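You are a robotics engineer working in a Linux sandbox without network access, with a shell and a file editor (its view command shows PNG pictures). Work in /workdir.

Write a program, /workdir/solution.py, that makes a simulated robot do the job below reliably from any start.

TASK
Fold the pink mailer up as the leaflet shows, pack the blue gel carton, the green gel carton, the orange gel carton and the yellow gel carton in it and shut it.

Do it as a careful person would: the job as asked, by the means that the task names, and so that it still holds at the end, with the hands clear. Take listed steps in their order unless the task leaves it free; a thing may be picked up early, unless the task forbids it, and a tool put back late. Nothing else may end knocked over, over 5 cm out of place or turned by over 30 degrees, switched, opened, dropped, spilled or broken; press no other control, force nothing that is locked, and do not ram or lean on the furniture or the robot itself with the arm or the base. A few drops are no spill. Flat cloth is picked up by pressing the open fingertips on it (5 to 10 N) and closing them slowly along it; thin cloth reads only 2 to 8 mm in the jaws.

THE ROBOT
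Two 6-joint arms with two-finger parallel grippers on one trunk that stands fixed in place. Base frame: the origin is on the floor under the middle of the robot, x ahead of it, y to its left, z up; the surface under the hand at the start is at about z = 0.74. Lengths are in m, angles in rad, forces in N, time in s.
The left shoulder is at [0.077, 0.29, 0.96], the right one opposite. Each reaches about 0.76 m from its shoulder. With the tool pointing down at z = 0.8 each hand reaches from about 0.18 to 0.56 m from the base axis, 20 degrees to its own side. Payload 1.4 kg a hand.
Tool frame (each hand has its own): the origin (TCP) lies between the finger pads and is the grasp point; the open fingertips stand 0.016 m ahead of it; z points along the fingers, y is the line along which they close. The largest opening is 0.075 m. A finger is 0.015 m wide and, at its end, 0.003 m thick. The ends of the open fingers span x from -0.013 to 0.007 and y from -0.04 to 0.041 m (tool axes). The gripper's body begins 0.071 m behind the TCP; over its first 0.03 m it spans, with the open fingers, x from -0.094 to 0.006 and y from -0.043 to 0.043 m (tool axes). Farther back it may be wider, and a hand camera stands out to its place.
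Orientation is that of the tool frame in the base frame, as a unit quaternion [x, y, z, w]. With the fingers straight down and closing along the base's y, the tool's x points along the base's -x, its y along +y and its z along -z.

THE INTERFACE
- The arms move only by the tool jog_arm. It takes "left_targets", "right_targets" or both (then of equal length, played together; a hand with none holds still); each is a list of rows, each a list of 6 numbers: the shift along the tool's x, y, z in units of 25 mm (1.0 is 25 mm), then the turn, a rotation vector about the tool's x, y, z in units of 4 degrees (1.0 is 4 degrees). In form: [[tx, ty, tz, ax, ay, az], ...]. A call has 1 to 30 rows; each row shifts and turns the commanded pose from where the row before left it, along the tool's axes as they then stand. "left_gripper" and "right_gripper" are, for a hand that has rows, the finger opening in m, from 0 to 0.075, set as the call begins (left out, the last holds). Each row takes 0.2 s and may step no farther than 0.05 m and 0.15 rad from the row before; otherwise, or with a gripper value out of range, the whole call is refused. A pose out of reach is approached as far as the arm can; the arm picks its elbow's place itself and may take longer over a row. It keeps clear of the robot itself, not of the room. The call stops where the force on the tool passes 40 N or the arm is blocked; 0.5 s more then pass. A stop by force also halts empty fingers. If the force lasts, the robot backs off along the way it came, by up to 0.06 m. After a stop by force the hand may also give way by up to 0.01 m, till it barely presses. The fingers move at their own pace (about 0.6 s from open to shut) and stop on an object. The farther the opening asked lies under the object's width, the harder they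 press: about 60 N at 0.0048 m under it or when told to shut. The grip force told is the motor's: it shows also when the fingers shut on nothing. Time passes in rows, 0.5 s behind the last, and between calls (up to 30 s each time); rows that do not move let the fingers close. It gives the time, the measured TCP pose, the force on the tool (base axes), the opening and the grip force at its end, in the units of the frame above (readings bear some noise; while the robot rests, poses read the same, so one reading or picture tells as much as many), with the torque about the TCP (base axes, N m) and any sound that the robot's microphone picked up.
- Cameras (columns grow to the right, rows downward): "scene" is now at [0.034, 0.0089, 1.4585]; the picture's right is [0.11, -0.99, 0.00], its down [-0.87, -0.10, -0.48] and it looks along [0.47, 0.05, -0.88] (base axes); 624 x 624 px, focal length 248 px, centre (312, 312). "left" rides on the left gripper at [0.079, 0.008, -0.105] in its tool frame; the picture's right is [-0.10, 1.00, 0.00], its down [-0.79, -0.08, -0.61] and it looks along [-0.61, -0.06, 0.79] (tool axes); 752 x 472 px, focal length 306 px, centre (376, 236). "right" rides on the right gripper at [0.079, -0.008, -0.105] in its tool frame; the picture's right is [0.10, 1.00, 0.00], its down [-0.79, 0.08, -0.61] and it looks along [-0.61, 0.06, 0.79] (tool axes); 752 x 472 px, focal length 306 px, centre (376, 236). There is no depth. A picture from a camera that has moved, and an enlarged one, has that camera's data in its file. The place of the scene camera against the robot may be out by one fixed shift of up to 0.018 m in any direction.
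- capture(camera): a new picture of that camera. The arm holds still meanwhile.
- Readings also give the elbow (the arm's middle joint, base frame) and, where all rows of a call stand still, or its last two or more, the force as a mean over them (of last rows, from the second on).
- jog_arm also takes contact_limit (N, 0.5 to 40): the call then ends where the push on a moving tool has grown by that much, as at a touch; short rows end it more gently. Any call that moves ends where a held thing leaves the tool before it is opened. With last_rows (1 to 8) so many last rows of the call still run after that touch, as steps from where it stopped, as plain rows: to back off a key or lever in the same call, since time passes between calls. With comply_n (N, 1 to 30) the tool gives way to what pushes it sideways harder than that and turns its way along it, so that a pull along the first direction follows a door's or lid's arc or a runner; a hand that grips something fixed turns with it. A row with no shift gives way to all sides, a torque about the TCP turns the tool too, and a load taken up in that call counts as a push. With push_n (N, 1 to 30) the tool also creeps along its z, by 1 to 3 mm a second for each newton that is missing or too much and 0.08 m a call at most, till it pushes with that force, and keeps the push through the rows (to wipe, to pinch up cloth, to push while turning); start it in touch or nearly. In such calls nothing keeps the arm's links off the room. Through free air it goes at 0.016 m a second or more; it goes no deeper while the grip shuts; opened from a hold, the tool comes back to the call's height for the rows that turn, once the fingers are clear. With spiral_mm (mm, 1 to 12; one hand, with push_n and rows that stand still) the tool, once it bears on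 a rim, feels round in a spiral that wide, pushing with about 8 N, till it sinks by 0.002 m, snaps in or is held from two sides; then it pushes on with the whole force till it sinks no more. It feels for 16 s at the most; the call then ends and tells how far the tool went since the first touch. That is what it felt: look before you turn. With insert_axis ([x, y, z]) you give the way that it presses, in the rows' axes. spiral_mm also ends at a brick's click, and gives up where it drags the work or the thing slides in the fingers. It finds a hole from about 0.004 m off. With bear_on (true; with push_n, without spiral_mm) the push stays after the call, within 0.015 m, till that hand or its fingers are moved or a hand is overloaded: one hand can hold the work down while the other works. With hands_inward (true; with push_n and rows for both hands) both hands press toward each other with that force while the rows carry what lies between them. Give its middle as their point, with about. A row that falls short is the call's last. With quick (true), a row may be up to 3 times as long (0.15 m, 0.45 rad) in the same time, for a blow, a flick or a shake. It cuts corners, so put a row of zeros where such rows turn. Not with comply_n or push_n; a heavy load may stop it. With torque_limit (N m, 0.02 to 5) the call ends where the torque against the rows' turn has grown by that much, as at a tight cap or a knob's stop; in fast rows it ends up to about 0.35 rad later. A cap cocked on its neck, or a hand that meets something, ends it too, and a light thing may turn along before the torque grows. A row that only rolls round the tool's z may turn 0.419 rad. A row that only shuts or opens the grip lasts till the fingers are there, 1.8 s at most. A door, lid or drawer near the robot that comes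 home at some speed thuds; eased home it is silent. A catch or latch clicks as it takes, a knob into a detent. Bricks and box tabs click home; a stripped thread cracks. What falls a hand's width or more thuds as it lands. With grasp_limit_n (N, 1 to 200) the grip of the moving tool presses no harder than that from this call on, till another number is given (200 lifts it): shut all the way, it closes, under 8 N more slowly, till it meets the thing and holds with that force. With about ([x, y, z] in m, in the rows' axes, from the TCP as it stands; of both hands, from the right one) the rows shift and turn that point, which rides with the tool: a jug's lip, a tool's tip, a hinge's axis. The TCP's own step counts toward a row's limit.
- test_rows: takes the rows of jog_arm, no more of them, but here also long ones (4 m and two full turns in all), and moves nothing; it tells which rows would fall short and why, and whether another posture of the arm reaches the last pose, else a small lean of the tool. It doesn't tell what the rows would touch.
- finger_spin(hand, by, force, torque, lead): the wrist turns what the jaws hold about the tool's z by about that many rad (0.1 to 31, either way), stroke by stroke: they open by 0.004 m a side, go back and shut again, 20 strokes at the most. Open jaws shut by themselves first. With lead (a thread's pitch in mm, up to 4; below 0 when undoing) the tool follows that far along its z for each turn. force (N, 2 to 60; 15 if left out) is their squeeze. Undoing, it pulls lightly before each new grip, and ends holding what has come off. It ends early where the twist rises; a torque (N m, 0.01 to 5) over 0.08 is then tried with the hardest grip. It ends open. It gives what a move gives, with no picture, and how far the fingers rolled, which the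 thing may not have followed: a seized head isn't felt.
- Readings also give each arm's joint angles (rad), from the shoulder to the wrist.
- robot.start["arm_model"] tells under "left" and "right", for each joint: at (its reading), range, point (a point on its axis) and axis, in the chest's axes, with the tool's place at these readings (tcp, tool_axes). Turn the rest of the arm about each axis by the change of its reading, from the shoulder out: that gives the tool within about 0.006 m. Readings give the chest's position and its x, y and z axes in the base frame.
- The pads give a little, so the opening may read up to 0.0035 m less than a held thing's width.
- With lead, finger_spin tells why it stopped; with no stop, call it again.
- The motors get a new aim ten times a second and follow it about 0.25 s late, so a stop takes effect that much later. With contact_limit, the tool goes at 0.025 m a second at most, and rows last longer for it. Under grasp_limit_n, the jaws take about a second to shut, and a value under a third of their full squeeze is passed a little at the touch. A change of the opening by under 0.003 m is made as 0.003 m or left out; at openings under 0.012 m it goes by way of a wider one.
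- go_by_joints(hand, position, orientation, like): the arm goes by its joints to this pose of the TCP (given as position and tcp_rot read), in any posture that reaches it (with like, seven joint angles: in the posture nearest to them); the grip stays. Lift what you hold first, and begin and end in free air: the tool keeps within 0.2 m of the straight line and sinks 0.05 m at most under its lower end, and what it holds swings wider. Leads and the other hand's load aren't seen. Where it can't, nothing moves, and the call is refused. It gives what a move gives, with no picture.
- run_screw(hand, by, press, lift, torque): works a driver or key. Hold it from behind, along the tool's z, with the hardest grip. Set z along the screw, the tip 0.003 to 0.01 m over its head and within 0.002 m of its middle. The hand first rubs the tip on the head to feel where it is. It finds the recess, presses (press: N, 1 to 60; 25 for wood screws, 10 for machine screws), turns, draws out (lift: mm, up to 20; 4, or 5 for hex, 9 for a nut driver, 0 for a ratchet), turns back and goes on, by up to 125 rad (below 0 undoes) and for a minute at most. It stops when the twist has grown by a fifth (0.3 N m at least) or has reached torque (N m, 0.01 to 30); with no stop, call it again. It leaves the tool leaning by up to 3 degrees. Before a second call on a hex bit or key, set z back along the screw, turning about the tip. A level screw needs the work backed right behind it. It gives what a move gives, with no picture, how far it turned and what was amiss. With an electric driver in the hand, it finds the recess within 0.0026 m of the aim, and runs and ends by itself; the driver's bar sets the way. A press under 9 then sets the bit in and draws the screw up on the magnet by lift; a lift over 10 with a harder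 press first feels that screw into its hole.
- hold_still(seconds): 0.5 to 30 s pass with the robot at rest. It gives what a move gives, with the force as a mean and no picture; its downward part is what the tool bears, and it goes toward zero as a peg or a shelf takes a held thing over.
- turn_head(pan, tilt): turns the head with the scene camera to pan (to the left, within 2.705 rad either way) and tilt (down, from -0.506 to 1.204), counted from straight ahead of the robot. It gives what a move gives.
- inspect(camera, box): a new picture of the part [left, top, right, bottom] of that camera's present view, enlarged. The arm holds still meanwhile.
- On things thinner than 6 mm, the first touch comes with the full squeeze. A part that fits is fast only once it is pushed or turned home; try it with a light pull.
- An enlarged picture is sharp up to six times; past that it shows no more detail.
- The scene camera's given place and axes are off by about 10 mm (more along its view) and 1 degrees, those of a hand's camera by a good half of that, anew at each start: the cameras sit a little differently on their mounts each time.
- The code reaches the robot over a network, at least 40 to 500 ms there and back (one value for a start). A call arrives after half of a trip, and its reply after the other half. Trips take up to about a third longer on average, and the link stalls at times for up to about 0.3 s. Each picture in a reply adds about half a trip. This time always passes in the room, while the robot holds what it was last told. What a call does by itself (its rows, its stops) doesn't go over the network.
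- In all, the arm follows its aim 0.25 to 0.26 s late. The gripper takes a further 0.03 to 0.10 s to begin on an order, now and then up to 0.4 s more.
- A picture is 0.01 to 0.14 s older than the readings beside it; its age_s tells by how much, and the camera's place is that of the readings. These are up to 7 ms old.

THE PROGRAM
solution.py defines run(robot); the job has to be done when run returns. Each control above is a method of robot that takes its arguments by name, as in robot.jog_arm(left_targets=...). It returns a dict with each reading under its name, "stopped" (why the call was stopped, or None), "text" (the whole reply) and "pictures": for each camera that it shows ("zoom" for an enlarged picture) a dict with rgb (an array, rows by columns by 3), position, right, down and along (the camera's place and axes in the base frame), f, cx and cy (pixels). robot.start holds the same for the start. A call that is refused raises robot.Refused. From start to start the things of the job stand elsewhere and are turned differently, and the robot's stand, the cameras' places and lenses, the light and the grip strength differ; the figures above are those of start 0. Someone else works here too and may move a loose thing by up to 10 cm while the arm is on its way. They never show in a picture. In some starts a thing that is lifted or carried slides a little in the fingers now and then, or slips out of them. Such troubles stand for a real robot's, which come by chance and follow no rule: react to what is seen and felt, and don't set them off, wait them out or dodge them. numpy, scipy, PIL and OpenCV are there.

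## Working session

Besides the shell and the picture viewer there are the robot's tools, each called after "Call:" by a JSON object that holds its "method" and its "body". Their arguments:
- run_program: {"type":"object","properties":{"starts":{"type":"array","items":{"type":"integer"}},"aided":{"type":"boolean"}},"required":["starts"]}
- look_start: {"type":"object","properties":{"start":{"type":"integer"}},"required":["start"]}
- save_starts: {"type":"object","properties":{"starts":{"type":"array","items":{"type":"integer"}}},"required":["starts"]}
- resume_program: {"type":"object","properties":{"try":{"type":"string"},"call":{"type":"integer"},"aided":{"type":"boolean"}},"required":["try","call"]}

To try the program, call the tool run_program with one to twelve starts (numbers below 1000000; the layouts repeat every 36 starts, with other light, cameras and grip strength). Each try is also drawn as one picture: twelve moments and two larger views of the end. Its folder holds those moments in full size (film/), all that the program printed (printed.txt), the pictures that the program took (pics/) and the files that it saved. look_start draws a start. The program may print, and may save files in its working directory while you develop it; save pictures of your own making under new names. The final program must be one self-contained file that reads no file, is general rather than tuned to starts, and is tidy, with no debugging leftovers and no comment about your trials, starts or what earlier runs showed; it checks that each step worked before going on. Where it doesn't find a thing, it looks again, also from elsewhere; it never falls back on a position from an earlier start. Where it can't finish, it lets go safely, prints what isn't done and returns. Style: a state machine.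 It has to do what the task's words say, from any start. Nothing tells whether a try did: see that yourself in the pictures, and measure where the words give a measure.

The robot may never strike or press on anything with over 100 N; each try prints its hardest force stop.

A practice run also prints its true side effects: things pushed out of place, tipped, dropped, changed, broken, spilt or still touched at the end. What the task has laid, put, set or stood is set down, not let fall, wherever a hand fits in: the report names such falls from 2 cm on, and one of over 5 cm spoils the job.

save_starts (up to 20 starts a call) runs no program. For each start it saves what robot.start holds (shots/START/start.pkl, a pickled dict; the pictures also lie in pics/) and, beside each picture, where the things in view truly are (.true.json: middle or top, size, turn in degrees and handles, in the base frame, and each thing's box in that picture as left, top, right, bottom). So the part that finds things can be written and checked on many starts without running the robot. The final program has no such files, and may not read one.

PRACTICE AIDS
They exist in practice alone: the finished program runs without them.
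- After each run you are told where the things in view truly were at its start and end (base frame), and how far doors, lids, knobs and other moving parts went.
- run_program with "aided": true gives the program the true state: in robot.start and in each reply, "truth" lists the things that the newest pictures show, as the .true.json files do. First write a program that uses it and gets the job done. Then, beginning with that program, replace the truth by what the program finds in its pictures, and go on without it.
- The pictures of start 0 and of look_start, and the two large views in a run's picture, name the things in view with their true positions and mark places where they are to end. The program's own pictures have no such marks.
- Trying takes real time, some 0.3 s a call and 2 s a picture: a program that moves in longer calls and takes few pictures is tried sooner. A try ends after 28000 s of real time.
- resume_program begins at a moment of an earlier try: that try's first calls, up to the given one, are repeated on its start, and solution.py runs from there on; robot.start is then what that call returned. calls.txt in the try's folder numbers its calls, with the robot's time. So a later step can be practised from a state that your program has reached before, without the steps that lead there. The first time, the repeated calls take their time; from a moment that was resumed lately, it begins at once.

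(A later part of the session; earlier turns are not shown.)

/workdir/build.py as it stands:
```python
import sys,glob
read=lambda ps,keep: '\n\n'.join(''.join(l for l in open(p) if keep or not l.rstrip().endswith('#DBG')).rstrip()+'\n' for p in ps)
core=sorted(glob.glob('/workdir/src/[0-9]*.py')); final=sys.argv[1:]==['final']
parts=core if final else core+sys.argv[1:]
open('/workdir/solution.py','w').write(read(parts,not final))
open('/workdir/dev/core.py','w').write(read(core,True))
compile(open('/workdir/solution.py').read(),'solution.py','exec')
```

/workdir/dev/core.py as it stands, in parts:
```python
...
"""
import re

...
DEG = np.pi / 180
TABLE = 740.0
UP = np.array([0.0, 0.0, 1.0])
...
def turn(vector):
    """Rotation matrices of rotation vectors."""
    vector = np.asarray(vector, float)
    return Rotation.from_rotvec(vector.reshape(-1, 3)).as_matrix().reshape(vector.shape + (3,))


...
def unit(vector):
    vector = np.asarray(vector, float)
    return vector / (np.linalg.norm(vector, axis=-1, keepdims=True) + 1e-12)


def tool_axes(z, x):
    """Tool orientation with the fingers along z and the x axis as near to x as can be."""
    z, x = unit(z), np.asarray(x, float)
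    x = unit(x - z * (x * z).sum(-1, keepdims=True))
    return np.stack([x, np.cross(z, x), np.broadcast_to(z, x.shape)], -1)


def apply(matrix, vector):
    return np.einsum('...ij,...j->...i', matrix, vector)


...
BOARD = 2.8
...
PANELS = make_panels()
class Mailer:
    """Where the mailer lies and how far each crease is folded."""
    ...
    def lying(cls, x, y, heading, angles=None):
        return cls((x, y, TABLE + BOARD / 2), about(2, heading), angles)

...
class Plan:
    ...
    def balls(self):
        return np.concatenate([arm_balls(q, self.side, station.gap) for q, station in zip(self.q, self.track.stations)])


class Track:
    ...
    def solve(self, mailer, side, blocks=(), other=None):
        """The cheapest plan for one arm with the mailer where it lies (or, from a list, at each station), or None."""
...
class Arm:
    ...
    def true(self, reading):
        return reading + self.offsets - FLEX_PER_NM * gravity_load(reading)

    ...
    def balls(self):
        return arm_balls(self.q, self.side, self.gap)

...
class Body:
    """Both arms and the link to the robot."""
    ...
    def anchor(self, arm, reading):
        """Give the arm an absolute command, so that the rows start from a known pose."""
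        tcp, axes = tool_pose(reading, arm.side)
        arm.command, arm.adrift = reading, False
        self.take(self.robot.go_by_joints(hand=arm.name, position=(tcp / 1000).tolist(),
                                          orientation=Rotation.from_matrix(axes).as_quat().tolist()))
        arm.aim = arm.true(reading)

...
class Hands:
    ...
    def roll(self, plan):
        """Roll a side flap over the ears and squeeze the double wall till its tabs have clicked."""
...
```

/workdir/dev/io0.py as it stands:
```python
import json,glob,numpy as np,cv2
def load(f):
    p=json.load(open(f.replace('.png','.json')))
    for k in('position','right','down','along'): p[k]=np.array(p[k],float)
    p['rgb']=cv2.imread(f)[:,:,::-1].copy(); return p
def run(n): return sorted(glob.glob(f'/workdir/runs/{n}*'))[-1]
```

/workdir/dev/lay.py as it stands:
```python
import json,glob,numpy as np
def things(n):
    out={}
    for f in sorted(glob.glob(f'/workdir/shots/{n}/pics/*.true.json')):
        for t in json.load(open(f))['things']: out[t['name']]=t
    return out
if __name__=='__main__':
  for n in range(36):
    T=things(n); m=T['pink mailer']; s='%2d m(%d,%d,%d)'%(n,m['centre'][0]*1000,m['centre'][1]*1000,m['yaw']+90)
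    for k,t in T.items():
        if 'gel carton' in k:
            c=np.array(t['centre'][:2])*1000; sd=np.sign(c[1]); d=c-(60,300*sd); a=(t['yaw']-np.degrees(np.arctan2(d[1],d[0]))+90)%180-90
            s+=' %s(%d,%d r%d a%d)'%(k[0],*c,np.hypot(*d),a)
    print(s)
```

View /workdir/pics/a.png

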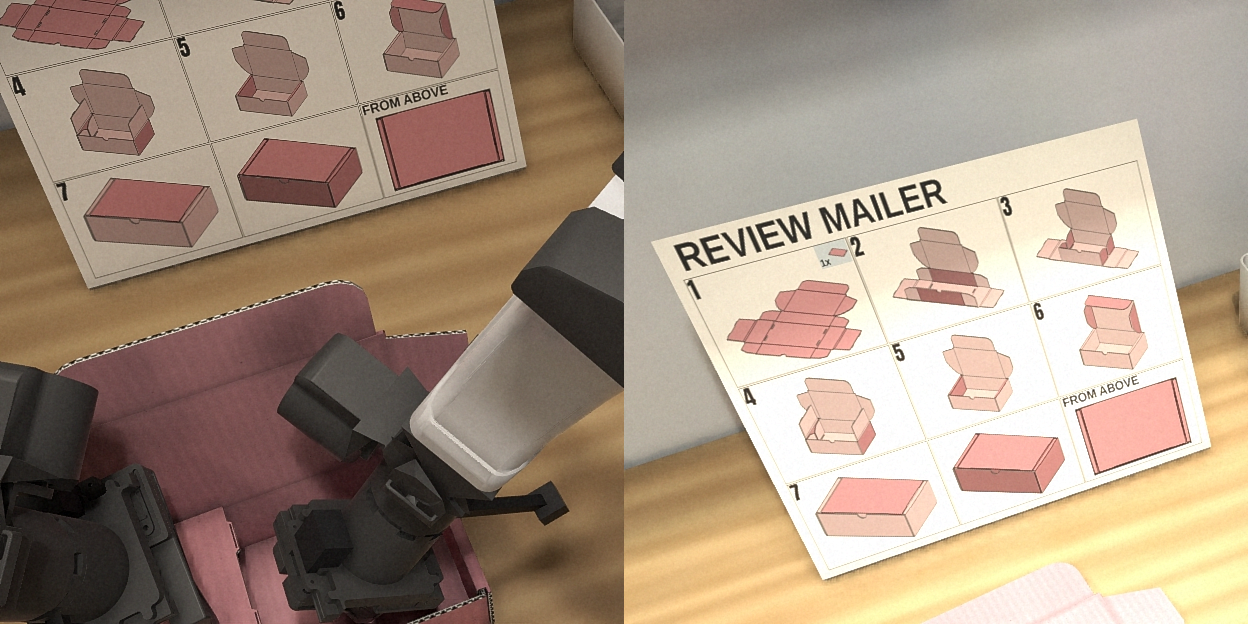

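```bash
cd /workdir
cat > src/50_sight.py <<'EOF'
# ---------------------------------------------------------------- pictures


def camera_of(picture):
    """The place and axes of a picture's camera as the robot tells them."""
    axes = np.array([picture['right'], picture['down'], picture['along']], float).T
    return 1000 * np.array(picture['position'], float), Rotation.from_matrix(axes).as_matrix()


class View:
    """A picture, its camera's place and axes, and the part of it that the arms hide."""

    def __init__(self, picture, camera, arms=()):
        self.place, self.axes = camera
        self.focal, self.centre = picture['f'], np.array([picture['cx'], picture['cy']]) - 0.5
        self.rgb = np.asarray(picture['rgb'], 'f4')
        red, green, blue = np.moveaxis(np.log(cv2.GaussianBlur(self.rgb, (0, 0), 0.8) + 12), -1, 0)
        self.pink, self.warm, self.light = red + blue - 2 * green, red - blue, (red + green + blue) / 3
        self.open = np.pad(np.ones(np.subtract(red.shape, 6), 'f4'), 3)
        for x, y, z, radius in arms:
            self.hide(np.array([x, y, z]), radius)

    def hide(self, middle, radius):
        """Rule out the part of the picture that a ball covers."""
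        distance = np.linalg.norm(middle - self.place)
        if distance > 1.2 * radius:
            around = np.linspace(0, 2 * np.pi, 16)
            ring = np.c_[np.cos(around), np.sin(around), 0 * around] @ tool_axes(middle - self.place, (0.1, 1, 0.2)).T
            ring = middle + ring * radius / np.sqrt(1 - (radius / distance) ** 2)
            if ((ring - self.place) @ self.axes[:, 2]).min() > 5:
                cv2.fillConvexPoly(self.open, self.pixels(ring).astype('i4'), 0)

    def seen_from(self, place, axes):
        view = copy.copy(self)
        view.place, view.axes = place, axes
        return view

    def pixels(self, points):
        local = (points - self.place) @ self.axes
        return self.centre + self.focal * local[..., :2] / np.maximum(local[..., 2:], 1e-3)

    def rays(self, pixels):
        return np.concatenate([(pixels - self.centre) / self.focal, np.ones(pixels.shape[:-1] + (1,))], -1) @ self.axes.T

    def on_level(self, points, height=TABLE):
        """The points at some height that lie behind or before some points."""
        rays = points - self.place
        return self.place + rays * (height - self.place[2]) / np.minimum(rays[..., 2:], -1e-6)

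    @staticmethod
    def at(layer, pixels):
        return map_coordinates(layer, [pixels[..., 1], pixels[..., 0]], order=1)


class Ground:
    """A grid of cells over the table."""

    CELL, CORNER, SHAPE = 4.0, np.array([0.0, -900.0]), (275, 450)
    POINTS = np.dstack([CORNER + CELL * np.moveaxis(np.indices(SHAPE), 0, -1), np.full(SHAPE, TABLE)])

    @classmethod
    def cells(cls, points):
        return (points[..., :2] - cls.CORNER) / cls.CELL

    @classmethod
    def fill(cls, polygons):
        """The cells under some convex polygons."""
        mask = np.zeros(cls.SHAPE, 'u1')
        for polygon in polygons:
            corners = np.round(8 * cls.cells(polygon)[:, ::-1]).astype('i4')
            cv2.fillConvexPoly(mask, cv2.convexHull(corners), 1, shift=3)
        return mask


def grown(mask, cells):
    """A mask grown by some cells, or shrunk where their number is negative."""
    disc = cv2.getStructuringElement(cv2.MORPH_ELLIPSE, (2 * abs(cells) + 1,) * 2)
    return (cv2.dilate if cells > 0 else cv2.erode)(mask.astype('u1'), disc) > 0
EOF
cat > src/52_find_card.py <<'EOF'
# ---------------------------------------------------------------- finding the mailer in pictures

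NAMES = list(PANELS)
CORNERS = np.array([panel.outline[np.arange(11) % len(panel.outline)] for panel in PANELS.values()])


def edge_samples():
    """Points round each panel, off the thumb notch and the tabs: panel, point, outward way, and whether it is cut there."""
    flat, samples = Mailer(np.zeros(3), np.eye(3)), []
    for index, (name, panel) in enumerate(PANELS.items()):
        for a, b, normal in zip(panel.outline, np.roll(panel.outline, -1, 0), panel.normals):
            count = int(np.linalg.norm(b - a) / 5)
            for point in a + np.outer((np.arange(count) + 0.5) / max(count, 1), b - a):
                u, v = abs(point[:2])
                if not (name == 'front' and u < 14 and v > 100 or u > 238 and 20 < v < 51):
                    samples.append((index, point, normal))
    panels, points, normals = map(np.array, zip(*samples))
    return panels, points, normals, np.min([flat.distance(name, points + normals) for name in PANELS], axis=0) > 0.1 - BOARD / 2


EDGE_PANEL, EDGE_POINT, EDGE_NORMAL, EDGE_IS_CUT = edge_samples()


def frames_of(mailer):
    return [np.array(part) for part in zip(*(mailer.frames[name] for name in NAMES))]


def corners_of(mailer):
    origins, axes = frames_of(mailer)
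    return origins[:, None] + CORNERS @ np.swapaxes(axes, 1, 2)


def card_depth(mailer, eye, rays):
    """How many of their lengths some rays go before they meet the card; infinite where they miss it."""
    corners, normals = corners_of(mailer) - eye, frames_of(mailer)[1][:, :, 2]
    offsets = (corners[:, 0] * normals).sum(1)[:, None]
    fences = np.cross(corners[:, :-1], corners[:, 1:]) * np.sign(offsets)[:, :, None]
    inside = (fences.astype('f4') @ rays.T.astype('f4')).min(1) > 0
    return np.where(inside, abs(offsets / (normals @ rays.T + 1e-12)), np.inf).min(0)


def outline_marks(mailer, view):
    """The samples at which the pink should end in a view: their panels, flat points, pixels and outward ways there."""
    origins, axes = frames_of(mailer)
    axes = axes[EDGE_PANEL]
    middles, out, face = origins[EDGE_PANEL] + apply(axes, EDGE_POINT), apply(axes, EDGE_NORMAL), axes[:, :, 2]
    sight = unit(middles - view.place)
    facing = (sight * face).sum(1)
    lift = -np.sign(facing) * np.where(EDGE_IS_CUT | ((sight * out).sum(1) > 0), 1, -1) * BOARD / 2
    points = middles + lift[:, None] * face
    pixels = view.pixels(points)
    along, outward = (view.pixels(points + way) - pixels for way in (np.cross(face, out), out))
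    normals = unit(along[:, ::-1] * (1, -1))
    normals *= np.sign((normals * outward).sum(1))[:, None]
    good = np.flatnonzero((abs(facing) > 0.12) & (view.at(view.open, pixels) > 0.99))
    good = good[card_depth(mailer, view.place, points[good] - view.place) > 1]
    scale = np.linalg.norm(along[good], axis=1, keepdims=True)
    good = good[np.isinf(card_depth(mailer, view.place, view.rays(pixels[good] + (2 + 3 * scale) * normals[good])))]
    return EDGE_PANEL[good], EDGE_POINT[good] + np.outer(lift[good], UP), pixels[good], normals[good]


def strongest(response, steps, reach):
    """For each row the place and height of its highest peak, with a liking for near ones."""
    peaks = (response[:, 1:-1] >= response[:, :-2]) & (response[:, 1:-1] >= response[:, 2:])
    best = 1 + (peaks * response[:, 1:-1] * np.exp(-0.5 * (steps[1:-1] / reach) ** 2)).argmax(1)
    before, peak, after = (response[np.arange(len(best)), best + k] for k in (-1, 0, 1))
    shift = 0.25 * (after - before) / np.maximum(2 * peak - before - after, 1e-6)
    return steps[best] + shift, peak * peaks[np.arange(len(best)), best - 1]


def measure_outline(mailer, view, reach):
    """Where the pink does end near each mark: panel, flat point, outward way, place along that way, and if found."""
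    panels, points, pixels, normals = outline_marks(mailer, view)
    steps = np.arange(-reach - 3, reach + 3.1, 0.5)
    lines = pixels[:, None] + steps[:, None] * normals[:, None]
    pink, clear = view.at(view.pink, lines), view.at(view.open, lines) > 0.99
    shift, height = strongest((pink[:, :-4] - pink[:, 4:]) * clear[:, :-4] * clear[:, 4:], steps[2:-2], reach)
    return panels, points, normals, (pixels * normals).sum(1) + shift, height > 0.1


def fit_edges(model, spread, reaches):
    """Fit the numbers of a model, which gives the mailer and the views, to the card's edges.

    Gives the numbers, their covariance, and how many of the marks lie on an edge and how many don't.
    """
    spread = np.asarray(spread, float)
    x = np.zeros(len(spread))

    def misses(numbers):
        mailer, views = model(numbers * spread)
        origins, axes = frames_of(mailer)
        return np.concatenate([(view.pixels(origins[panels] + apply(axes[panels], points)) * normals).sum(1) - targets
                               for view, (panels, points, normals, targets, _) in zip(views, marks)])

    for reach in reaches:
        mailer, views = model(x * spread)
        marks = [measure_outline(mailer, view, reach) for view in views]
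        found, miss, start, scale = np.concatenate([mark[-1] for mark in marks]), misses(x), x, max(reach / 4, 1.0)
        rates = np.array([misses(x + step) - miss for step in 1e-3 * np.eye(len(x))]).T / 1e-3
        for width in (2, 1.4, 1, 1):
            now = miss + rates @ (x - start)
            weights = found / (1 + (now / (width * scale)) ** 2) ** 2 / scale ** 2
            information = rates.T @ (weights[:, None] * rates) + np.eye(len(x))
            x = x - np.linalg.solve(information, rates.T @ (weights * now) + x)
    good = found & (abs(misses(x)) < 1.5)
    return x * spread, np.linalg.inv(information) * np.outer(spread, spread), (good.sum(), (~good).sum())


def fit_camera(mailer, view, shift, twist, reaches):
    """The view with its camera put where the mailer's outline shows it to be, and how well that is known."""
    pivot = view.place + 130 * view.axes[:, 2]

    def moved(x):
        return view.seen_from(pivot + x[:3] + turn(x[3:]) @ (view.place - pivot), turn(x[3:]) @ view.axes)

    x, covariance, counts = fit_edges(lambda x: (mailer, [moved(x)]), np.repeat([shift, twist], 3), reaches)
    return moved(x), covariance, counts


def search_mailer(view, mailer, turns):
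    """The mailer shifted, and turned by one of some angles, so that its shape covers the pink of a wide view best."""
    pixels = view.pixels(Ground.POINTS)
    pink, clear = view.at(view.pink, pixels), view.at(view.open, pixels)
    table = np.percentile(pink[clear > 0.99], 20)
    evidence = np.pad(np.clip((pink - table - 0.3) / 0.1, -1, 1) * clear, 60, mode='constant')
    best = -np.inf, mailer
    for angle in turns:
        tried = Mailer.lying(*mailer.place[:2], mailer.heading + angle, mailer.angles)
        shadow = view.on_level(corners_of(tried))
        away = np.r_[Ground.POINTS[137, 225, :2] - (shadow.min((0, 1)) + shadow.max((0, 1)))[:2] / 2, 0]
        shape = Ground.fill(shadow + away)[57:218, 145:306]
        scores = cv2.matchTemplate(evidence, (2.0 * shape - grown(shape, 8)).astype('f4'), cv2.TM_CCORR)
        cell = np.unravel_index(scores.argmax(), scores.shape)
        if scores[cell] / shape.sum() > best[0]:
            shift = away[:2] + Ground.CELL * (np.array(cell) + 20 - (137, 225))
            share = 1 - (corners_of(tried)[..., 2].mean() - TABLE) / (view.place[2] - TABLE)
            best = scores[cell] / shape.sum(), Mailer.lying(*(tried.place[:2] + share * shift), tried.heading, tried.angles)
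    return best[::-1]
EOF
sed -i 's/^import re$/import copy\nimport re/' src/00_head.py
cat > dev/v1.py <<'EOF'
import sys,pickle,time; sys.path.insert(0,'/workdir/dev')
from core import *
from lay import things
np.set_printoptions(suppress=True,precision=1,linewidth=200)
class R: pass
def startview(n):
    r=R(); r.start=pickle.load(open(f'/workdir/shots/{n}/start.pkl','rb')); b=Body(r)
    p=r.start['pictures']['scene']; balls=np.vstack([a.balls() for a in b.arms])+(0,0,0,12)
    return View(p,camera_of(p),balls),b
if __name__=='__main__':
  print(len(EDGE_PANEL),EDGE_IS_CUT.sum())
  for n in range(36):
    v,b=startview(n); t=time.time()
    m,s=search_mailer(v,Mailer.lying(400,0,0),np.arange(0,360,4)*DEG); T=things(n)['pink mailer']
    v2,cov,c=fit_camera(m,v,20,.05,(10,8,6,4,3,3))
    print(n,'%.2f'%s,m.place[:2]-np.array(T['centre'][:2])*1000,'%.0f'%((m.heading/DEG-T['yaw']+180)%360-180),np.array(c),v2.place-v.place,'%.1fs'%(time.time()-t),end=' | ' if n%2==0 else '\n')
EOF
python3 build.py exp/common.py exp/a.py && python3 dev/v1.py
```

```text
1224 420
0 0.80 [24.3 11.1] 1 [187  60] [ 24.8  10.5 -15.5] 0.3s | 1 0.63 [ 24.4 -11.3] 1 [157  73] [13.7 -8.5 11.5] 0.3s
2 0.14 [ 533.4 -601.1] -110 [ 51 268] [ 1.3  5.7 -7.3] 0.3s | 3 0.56 [13.6  5.8] 1 [217   5] [ 15.2  12.1 -15.9] 0.3s
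4 0.65 [ 7.4 14.7] -3 [166  70] [ 3.3 14.7 -9.2] 0.2s | 5 0.82 [19.4 -6.4] 0 [177  71] [ 8.8 -1.9 -8.3] 0.3s
6 0.64 [30.7  6.7] 1 [201   7] [ 24.6   2.7 -16.9] 0.3s | 7 0.43 [9.6 5.1] -1 [144   4] [ 29.2  -8.7 -30.1] 0.3s
8 0.51 [31.9 -7.8] 3 [160   3] [ 16.5 -14.2 -13.1] 0.3s | 9 0.64 [ 6.4 -0.2] -1 [110  39] [ 6.3 10.1 -9.2] 0.3s
10 0.77 [16.5  0.1] -2 [128  88] [ 25.9   6.4 -27.7] 0.3s | 11 0.69 [ 9.9 -8.8] 0 [169  67] [ 5.5 -5.6  6.5] 0.3s
12 0.68 [14.8 19.9] -1 [194  26] [10.7 15.  -6.6] 0.3s | 13 0.66 [-8.5 -2.6] 2 [153  72] [ 5.6 -6.3  4. ] 0.3s
14 0.63 [104.3   7. ] 30 [ 35 176] [-9.9  3.1 10.6] 0.3s | 15 0.12 [663.1 197.8] -90 [ 57 154] [23.  -3.3 -7.3] 0.3s
16 0.70 [ 5.2 -4.1] 1 [167  64] [ 15.7  -5.9 -12.5] 0.3s | 17 0.97 [-4.2  2.7] 1 [196  21] [ 12.5  -7.4 -18.5] 0.3s
18 0.66 [-4.3 13.6] -1 [145  47] [ 14.5   3.2 -33.2] 0.3s | 19 0.36 [7.4 5. ] -1 [164  75] [ 8.3  6.7 -2.1] 0.3s
20 0.22 [270.3 259.9] 170 [ 23 158] [-15.2  -7.7  11. ] 0.3s | 21 0.63 [10.9  6.7] 1 [190   4] [ 20.8  -6.5 -16.6] 0.3s
22 0.61 [-3.1  1.8] 1 [221   7] [  4.7   2.6 -21.3] 0.3s | 23 0.63 [-9.6 -7.1] 1 [184  59] [ 10.2 -13.  -14.9] 0.3s
24 0.92 [24.4  1. ] -0 [147  65] [ 17.9   5.4 -14.2] 0.2s | 25 0.79 [-4.3 -9.1] 0 [203   3] [  9.5  -0.2 -19. ] 0.3s
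26 0.80 [16.3 -6.6] 2 [186  51] [ 13.9 -15.2  -7.1] 0.3s | 27 0.56 [-6.2 12.6] -0 [225   7] [  7.7   4.9 -17.8] 0.3s
28 0.86 [-2.2 -2.3] -1 [191  21] [ 2.7  7.4 -5.3] 0.3s | 29 0.62 [126.3   1. ] 34 [ 29 155] [  4.  -12.2  14.4] 0.3s
30 0.55 [ 9.5 13.5] 1 [148  60] [ 29.2   6.9 -32.2] 0.3s | 31 0.50 [  1.8 -20. ] -1 [177   2] [ 2.3 -2.7  7.5] 0.3s
32 0.81 [14.1 -6.9] 2 [162  64] [ 4.3 -9.6 -9.5] 0.3s | 33 0.86 [13.7  7.7] -2 [184  19] [ 4.  12.5 -3.9] 0.3s
34 0.46 [29.3  3.1] 4 [160  50] [ 31.8 -22.    4.1] 0.2s | 35 0.76 [14.1 -2.1] -3 [170  56] [-2.1 17.  -4.5] 0.3s
```

```bash
cd /workdir && cat > dev/v2.py <<'EOF'
from v1 import *
ims=[]
for n in range(36):
    v,b=startview(n); T=things(n)['pink mailer']; m=Mailer.lying(*np.array(T['centre'][:2])*1000,T['yaw']*DEG)
    px=v.pixels(Ground.POINTS); op=(v.at(v.open,px)>.99)&(Ground.POINTS[...,0]>230); sh=Ground.fill(corners_of(m))
    P,W,L=[v.at(a,px) for a in(v.pink,v.warm,v.light)]
    ins=grown(sh,-7)&op; ring=grown(sh,20)&~grown(sh,9)&op
    f=lambda a,k:'%.2f/%.2f/%.2f'%tuple(np.percentile(a[k],[10,50,90]))
    if n in(0,2,7,8,9,14,15,19,20,23,34): print(n,'card P',f(P,ins),'W',f(W,ins),'L',f(L,ins),'| wood P',f(P,ring),'W',f(W,ring),'L',f(L,ring),'| all20 %.2f'%np.percentile(P[op],20))
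    if n in(0,2,9,15,20,23):
        g=lambda a,lo,hi:cv2.applyColorMap(np.uint8(np.clip((a[60:,:][::1]-lo)/(hi-lo),0,1)*255),cv2.COLORMAP_TURBO)
        ims.append(np.vstack([cv2.resize(x,(280,250)) for x in (v.rgb[60:,:,::-1].astype('u1'),g(v.pink,-.5,.6),g(v.warm,-.3,1.2))]))
cv2.imwrite('/workdir/pics/a.png',np.hstack(ims))
EOF
python3 dev/v2.py
```

```text
0 card P 0.31/0.33/0.34 W 0.15/0.16/0.20 L 5.13/5.33/5.38 | wood P -0.10/-0.09/-0.07 W 0.27/0.36/0.40 L 5.02/5.20/5.35 | all20 -0.09
2 card P -0.01/0.01/0.14 W 0.01/0.05/0.19 L 5.47/5.55/5.58 | wood P -0.29/-0.24/-0.15 W 0.30/0.42/0.53 L 5.22/5.41/5.48 | all20 -0.17
7 card P 0.29/0.31/0.32 W 0.31/0.32/0.34 L 5.00/5.16/5.22 | wood P -0.14/-0.12/-0.09 W 0.48/0.53/0.56 L 4.76/5.02/5.10 | all20 -0.12
8 card P 0.31/0.33/0.35 W 0.35/0.38/0.41 L 4.84/5.05/5.22 | wood P -0.11/-0.10/-0.08 W 0.51/0.56/0.61 L 4.66/5.07/5.16 | all20 -0.10
9 card P 0.17/0.22/0.26 W 0.09/0.14/0.22 L 5.26/5.42/5.47 | wood P -0.19/-0.18/-0.17 W 0.22/0.31/0.38 L 5.32/5.40/5.47 | all20 -0.17
14 card P 0.32/0.33/0.35 W 0.22/0.24/0.28 L 5.05/5.32/5.40 | wood P -0.10/-0.09/-0.07 W 0.38/0.43/0.48 L 5.00/5.21/5.35 | all20 -0.09
15 card P 0.06/0.12/0.25 W 0.07/0.14/0.28 L 5.40/5.49/5.54 | wood P -0.22/-0.14/-0.05 W 0.13/0.43/0.54 L 5.07/5.35/5.44 | all20 -0.13
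19 card P 0.18/0.24/0.30 W 0.10/0.15/0.21 L 5.34/5.44/5.48 | wood P -0.13/-0.11/-0.03 W 0.13/0.38/0.47 L 5.01/5.24/5.41 | all20 -0.10
20 card P 0.15/0.21/0.36 W 0.11/0.15/0.30 L 5.28/5.47/5.50 | wood P -0.14/-0.08/-0.03 W 0.29/0.45/0.52 L 5.09/5.31/5.43 | all20 -0.07
23 card P 0.14/0.17/0.22 W -0.03/-0.01/0.04 L 5.10/5.38/5.41 | wood P -0.23/-0.21/-0.11 W -0.20/0.19/0.26 L 5.03/5.26/5.41 | all20 -0.21
34 card P 0.21/0.27/0.30 W 0.15/0.20/0.24 L 5.24/5.42/5.47 | wood P -0.15/-0.12/-0.05 W -0.03/0.38/0.44 L 4.78/5.15/5.37 | all20 -0.12
```

View /workdir/pics/a.png

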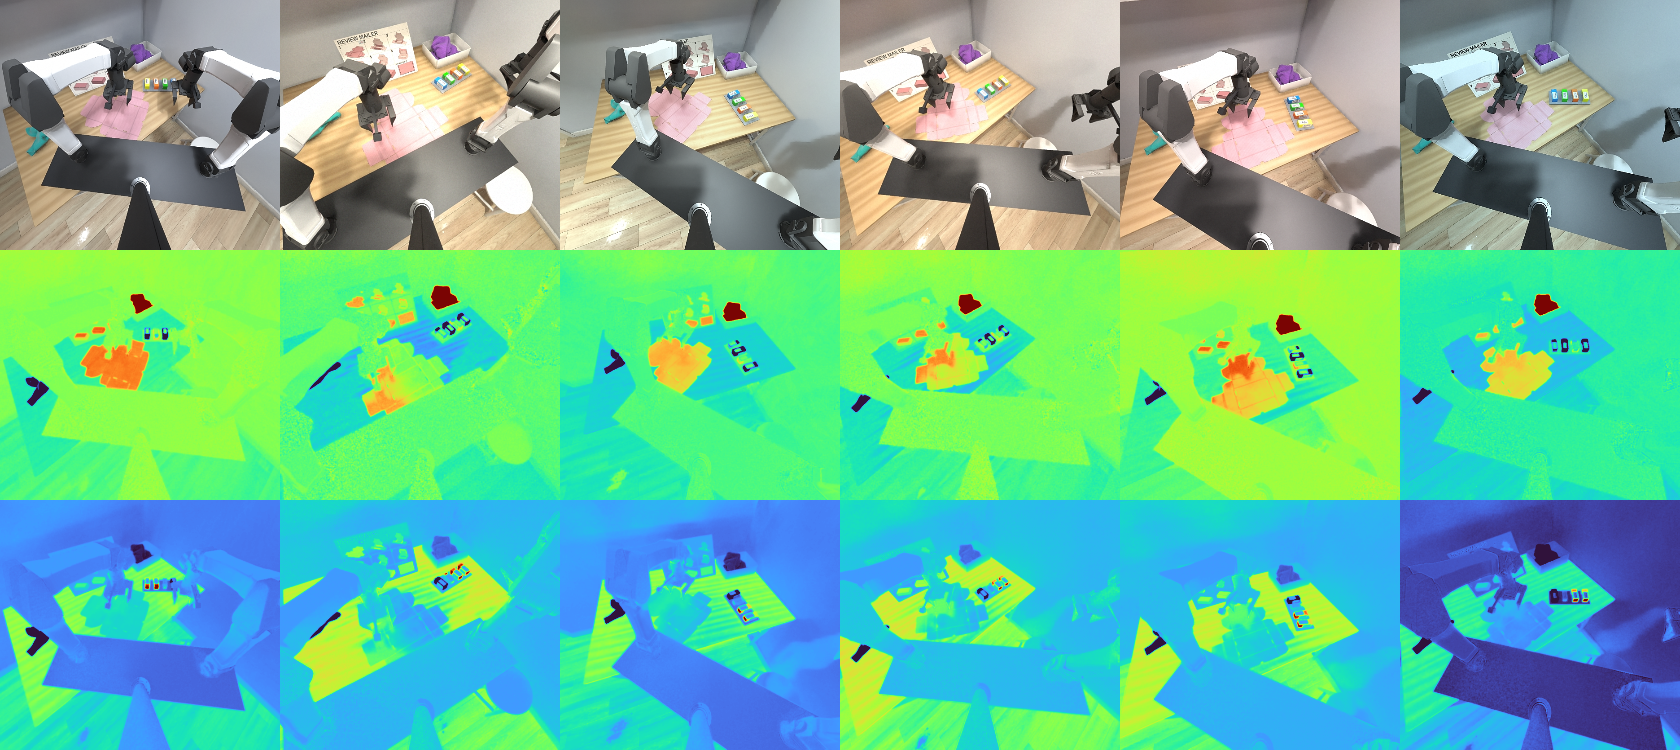

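```bash
cd /workdir && python3 - <<'EOF'
import re
p='src/50_sight.py'; s=open(p).read()
s=s.replace("self.pink, self.warm, self.light = red + blue - 2 * green, red - blue, (red + green + blue) / 3","self.pink, self.yellow, self.light = red + blue - 2 * green, 2 * (green - blue), (red + green + blue) / 3")
s=s.replace("""        for x, y, z, radius in arms:
            self.hide(np.array([x, y, z]), radius)

    def hide(self, middle, radius):
        \"\"\"Rule out the part of the picture that a ball covers.\"\"\"
""","""        for x, y, z, radius in arms:
            self.hide_ball(np.array([x, y, z]), radius)
        self.hide(PLATFORM)

    def hide(self, corners):
        \"\"\"Rule out the part of the picture that a convex polygon covers.\"\"\"
        if ((corners - self.place) @ self.axes[:, 2]).min() > 5:
            cv2.fillConvexPoly(self.open, self.pixels(corners).astype('i4'), 0)

    def hide_ball(self, middle, radius):
""")
s=s.replace("""            ring = middle + ring * radius / np.sqrt(1 - (radius / distance) ** 2)
            if ((ring - self.place) @ self.axes[:, 2]).min() > 5:
                cv2.fillConvexPoly(self.open, self.pixels(ring).astype('i4'), 0)
""","""            self.hide(middle + ring * radius / np.sqrt(1 - (radius / distance) ** 2))
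""")
s=s.replace("# ---------------------------------------------------------------- pictures\n","# ---------------------------------------------------------------- pictures\n\nPLATFORM = np.array([(175, 440, 900), (175, -440, 900), (-110, -440, 900), (-110, 440, 900)], float)\n")
s=s.replace("""    @staticmethod
    def at(layer""","""    def from_above(self, *layers):
        \"\"\"Some layers of the picture, laid out on the cells of the ground.\"\"\"
        pixels = self.pixels(Ground.POINTS)
        return [self.at(layer, pixels) for layer in layers]

    @staticmethod
    def at(layer""")
open(p,'w').write(s)
p='src/52_find_card.py'; s=open(p).read()
a=s.index("    pixels = view.pixels(Ground.POINTS)"); b=s.index("    best = -np.inf, mailer")
s=s[:a]+"""    pink, yellow, light, clear = view.from_above(view.pink, view.yellow, view.light, view.open)
    wood = (clear > 0.99) & (yellow > np.percentile(yellow[clear > 0.99], 88))
    least = np.median(pink[wood]) + np.interp(light, [5.25, 5.5], [0.3, 0.13])
    evidence = np.pad(np.clip((pink - least) / 0.08, -1, 1) * clear, 60, mode='constant')
"""+s[b:]
open(p,'w').write(s)
EOF
cat > dev/v2.py <<'EOF'
from v1 import *
ims=[]
for n in range(36):
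    v,b=startview(n); T=things(n)['pink mailer']
    m,s=search_mailer(v,Mailer.lying(400,0,0),np.arange(0,360,4)*DEG)
    print(n,'%.2f'%s,'%.0f'%np.linalg.norm(m.place[:2]-np.array(T['centre'][:2])*1000),'%.0f'%((m.heading/DEG-T['yaw']+180)%360-180),end=' | ')
    P,Y,L,op=v.from_above(v.pink,v.yellow,v.light,v.open); op=op>.99; sh=Ground.fill(corners_of(m))
    ring=grown(sh,30)&~grown(sh,6)&op; y0=np.percentile(Y[ring],65)
    Ys=cv2.GaussianBlur(Y,(0,0),1.5)
    im=cv2.applyColorMap(np.uint8(np.clip((Ys-y0+.5)/.7,0,1)*255),cv2.COLORMAP_TURBO); im[~op]=0
    ims.append(cv2.resize(im[::-1,::-1][:-30,40:-40],(266,176)))
cv2.imwrite('/workdir/pics/a.png',np.vstack([np.hstack(ims[6*r:6*r+6]) for r in range(6)]))
EOF
python3 build.py exp/common.py exp/a.py && python3 dev/v2.py
```

```text
Traceback (most recent call last):
  File "/workdir/dev/v2.py", line 5, in <module>
    m,s=search_mailer(v,Mailer.lying(400,0,0),np.arange(0,360,4)*DEG)
        ~~~~~~~~~~~~~^^^^^^^^^^^^^^^^^^^^^^^^^^^^^^^^^^^^^^^^^^^^^^^^
  File "/workdir/dev/core.py", line 1520, in search_mailer
    scores = cv2.matchTemplate(evidence, (2.0 * shape - grown(shape, 8)).astype('f4'), cv2.TM_CCORR)
cv2.error: OpenCV(4.12.0) /io/opencv/modules/imgproc/src/templmatch.cpp:1168: error: (-215:Assertion failed) (depth == CV_8U || depth == CV_32F) && type == _templ.type() && _img.dims() <= 2 in function 'matchTemplate'
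```

View /workdir/pics/a.png

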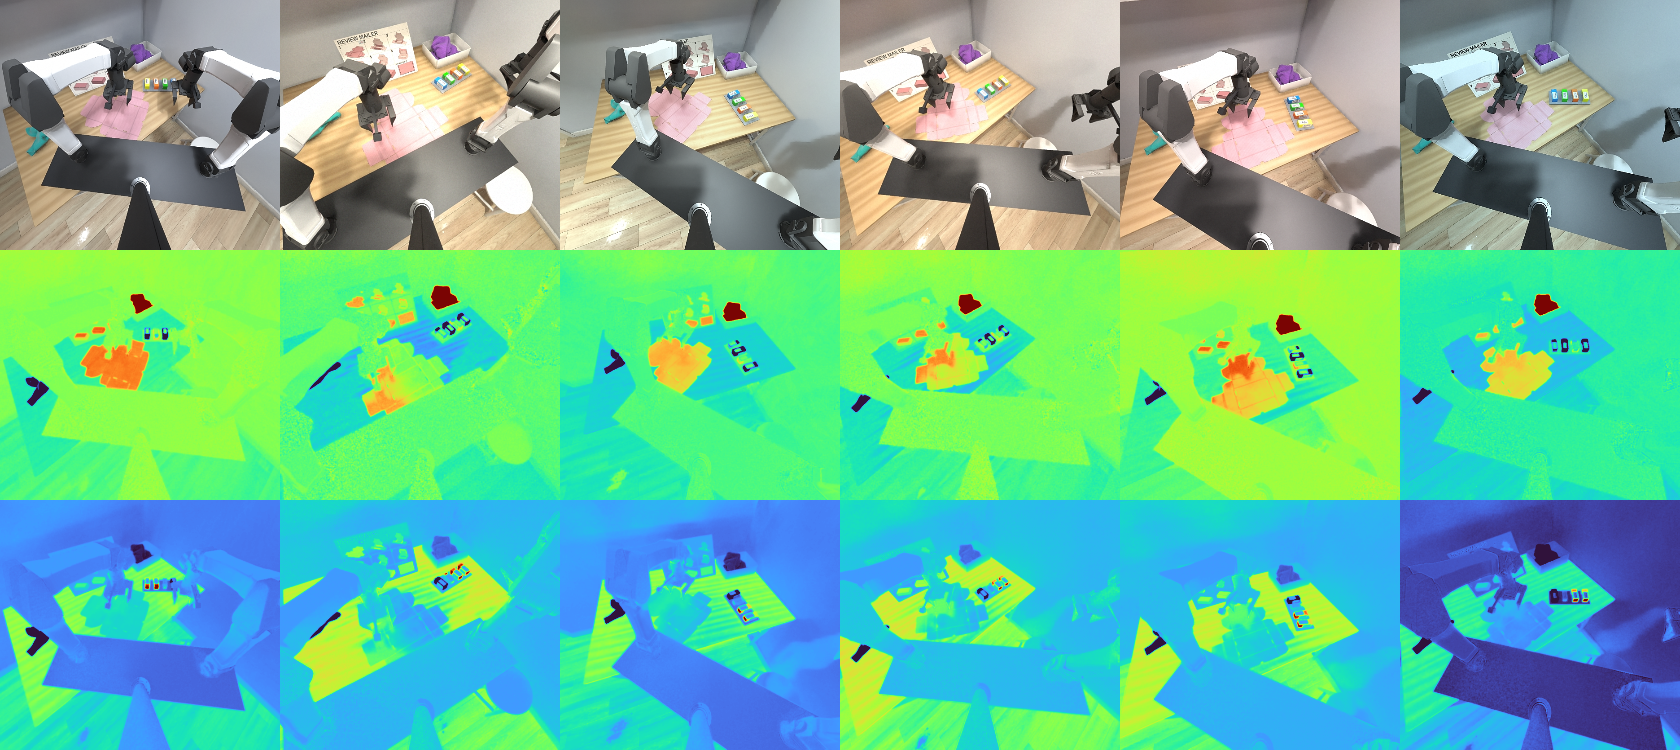

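```bash
cd /workdir && sed -i "s/-1, 1) \* clear, 60, mode='constant')/-1, 1) * clear, 60).astype('f4')/" src/52_find_card.py && python3 build.py exp/common.py exp/a.py && python3 dev/v2.py
```

```text
0 0.77 25 1 | 1 0.69 23 1 | 2 0.52 5 2 | 3 0.76 15 1 | 4 0.66 13 1 | 5 0.83 20 0 | 6 0.71 31 1 | 7 0.43 11 -1 | 8 0.49 34 3 | 9 0.80 8 -1 | 10 0.80 17 -2 | 11 0.70 11 0 | 12 0.93 25 -1 | 13 0.72 13 2 | 14 0.59 5 -2 | 15 0.82 10 2 | 16 0.58 7 1 | 17 0.85 4 1 | 18 0.76 11 -1 | 19 0.84 7 -1 | 20 0.92 9 2 | 21 0.74 11 1 | 22 0.74 2 -3 | 23 0.76 15 1 | 24 0.90 24 -0 | 25 0.79 9 0 | 26 0.76 18 2 | 27 0.99 14 -0 | 28 0.75 3 -1 | 29 0.68 39 2 | 30 0.60 16 1 | 31 0.52 20 -1 | 32 0.81 12 2 | 33 0.80 16 -2 | 34 0.67 14 0 | 35 0.78 17 1 | 
```

View /workdir/pics/a.png

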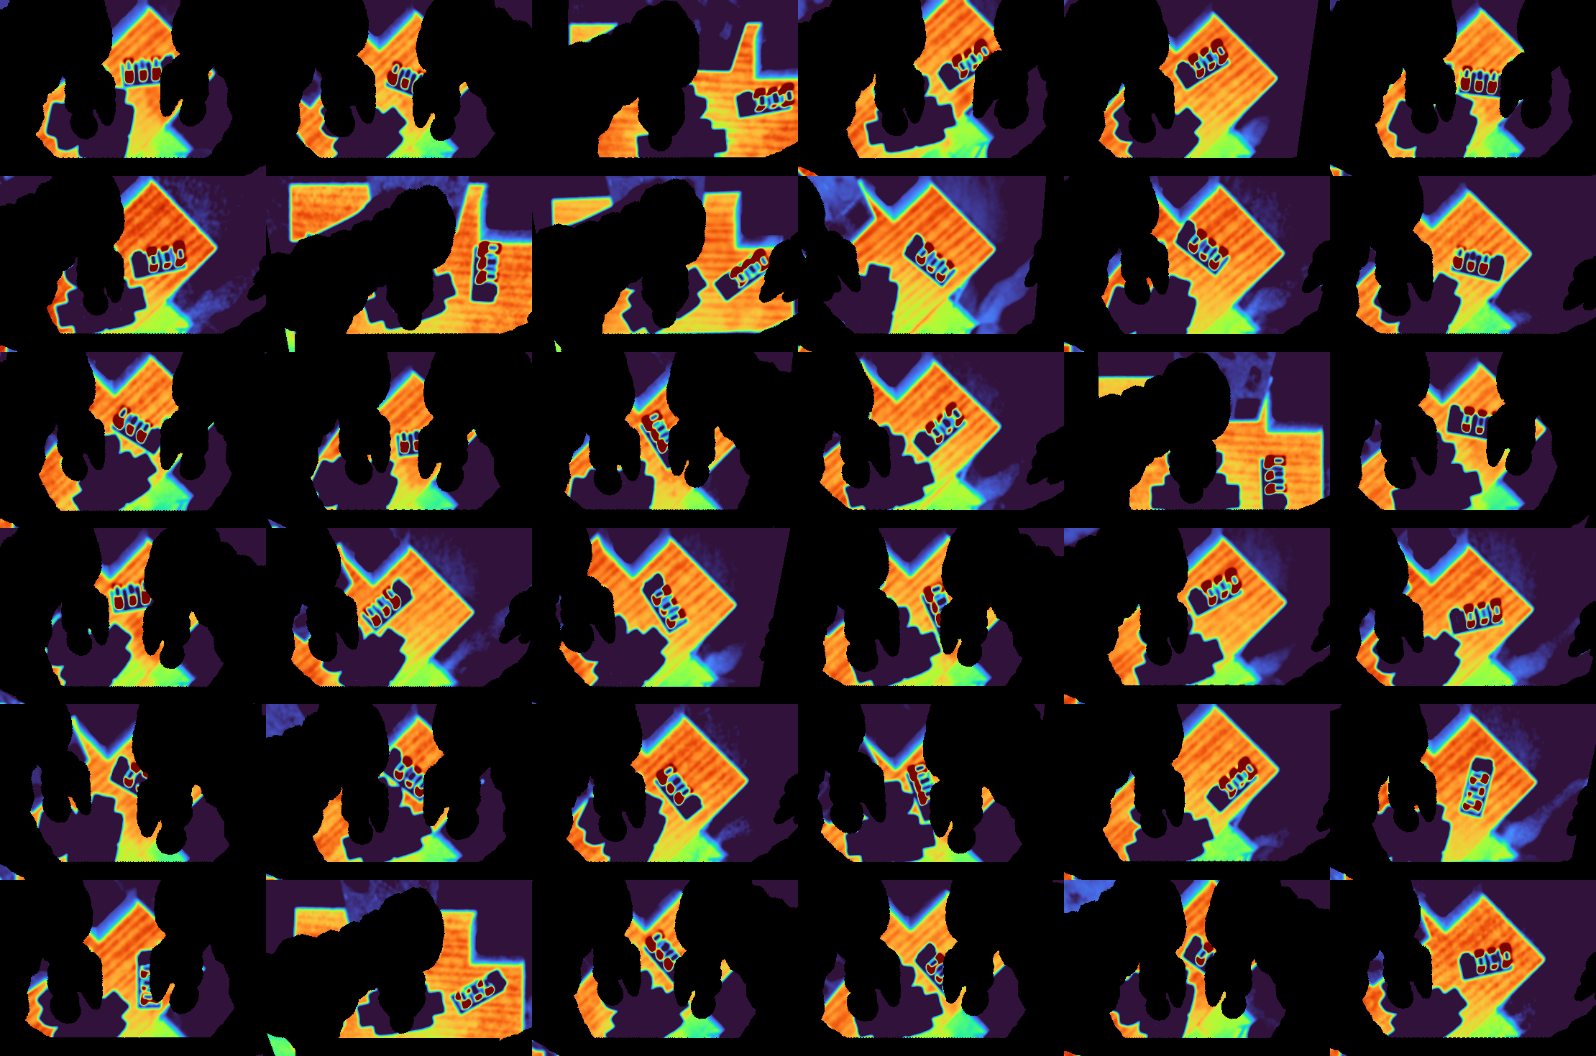

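```bash
cd /workdir && cat > dev/v3.py <<'EOF'
from v1 import *
import json,glob
from io0 import load
ims=[]
for n in (0,2,5,18,25,34,30,21):
    for f in glob.glob(f'/workdir/shots/{n}/pics/000_right.true.json'):
        T=[t for t in json.load(open(f))['things'] if 'gel' in t['name']]
        if T:
            B=np.array([t['box'] for t in T]); c=(B[:,:2].min(0)+B[:,2:].max(0))//2; im=cv2.imread(f.replace('.true.json','.png'))
            im=np.pad(im,((150,150),(150,150),(0,0)))[c[1]+30:c[1]+270,c[0]:c[0]+300]; ims.append(im); print(n,end=' ')
ims=(ims+[ims[0]*0]*8)[:5]
z=[cv2.imread(f) for f in sorted(glob.glob('/workdir/runs/003*/pics/*zoom*.png'))]
print([i.shape for i in z])
cv2.imwrite('/workdir/pics/a.png',np.vstack([np.hstack(ims),np.hstack([cv2.resize(i,(300,300)) for i in z[:5]])]))
EOF
python3 dev/v3.py
```

```text
0 2 Traceback (most recent call last):
  File "/workdir/dev/v3.py", line 9, in <module>
    B=np.array([t['box'] for t in T]); c=(B[:,:2].min(0)+B[:,2:].max(0))//2; im=cv2.imread(f.replace('.true.json','.png'))
                ~^^^^^^^
KeyError: 'box'
```

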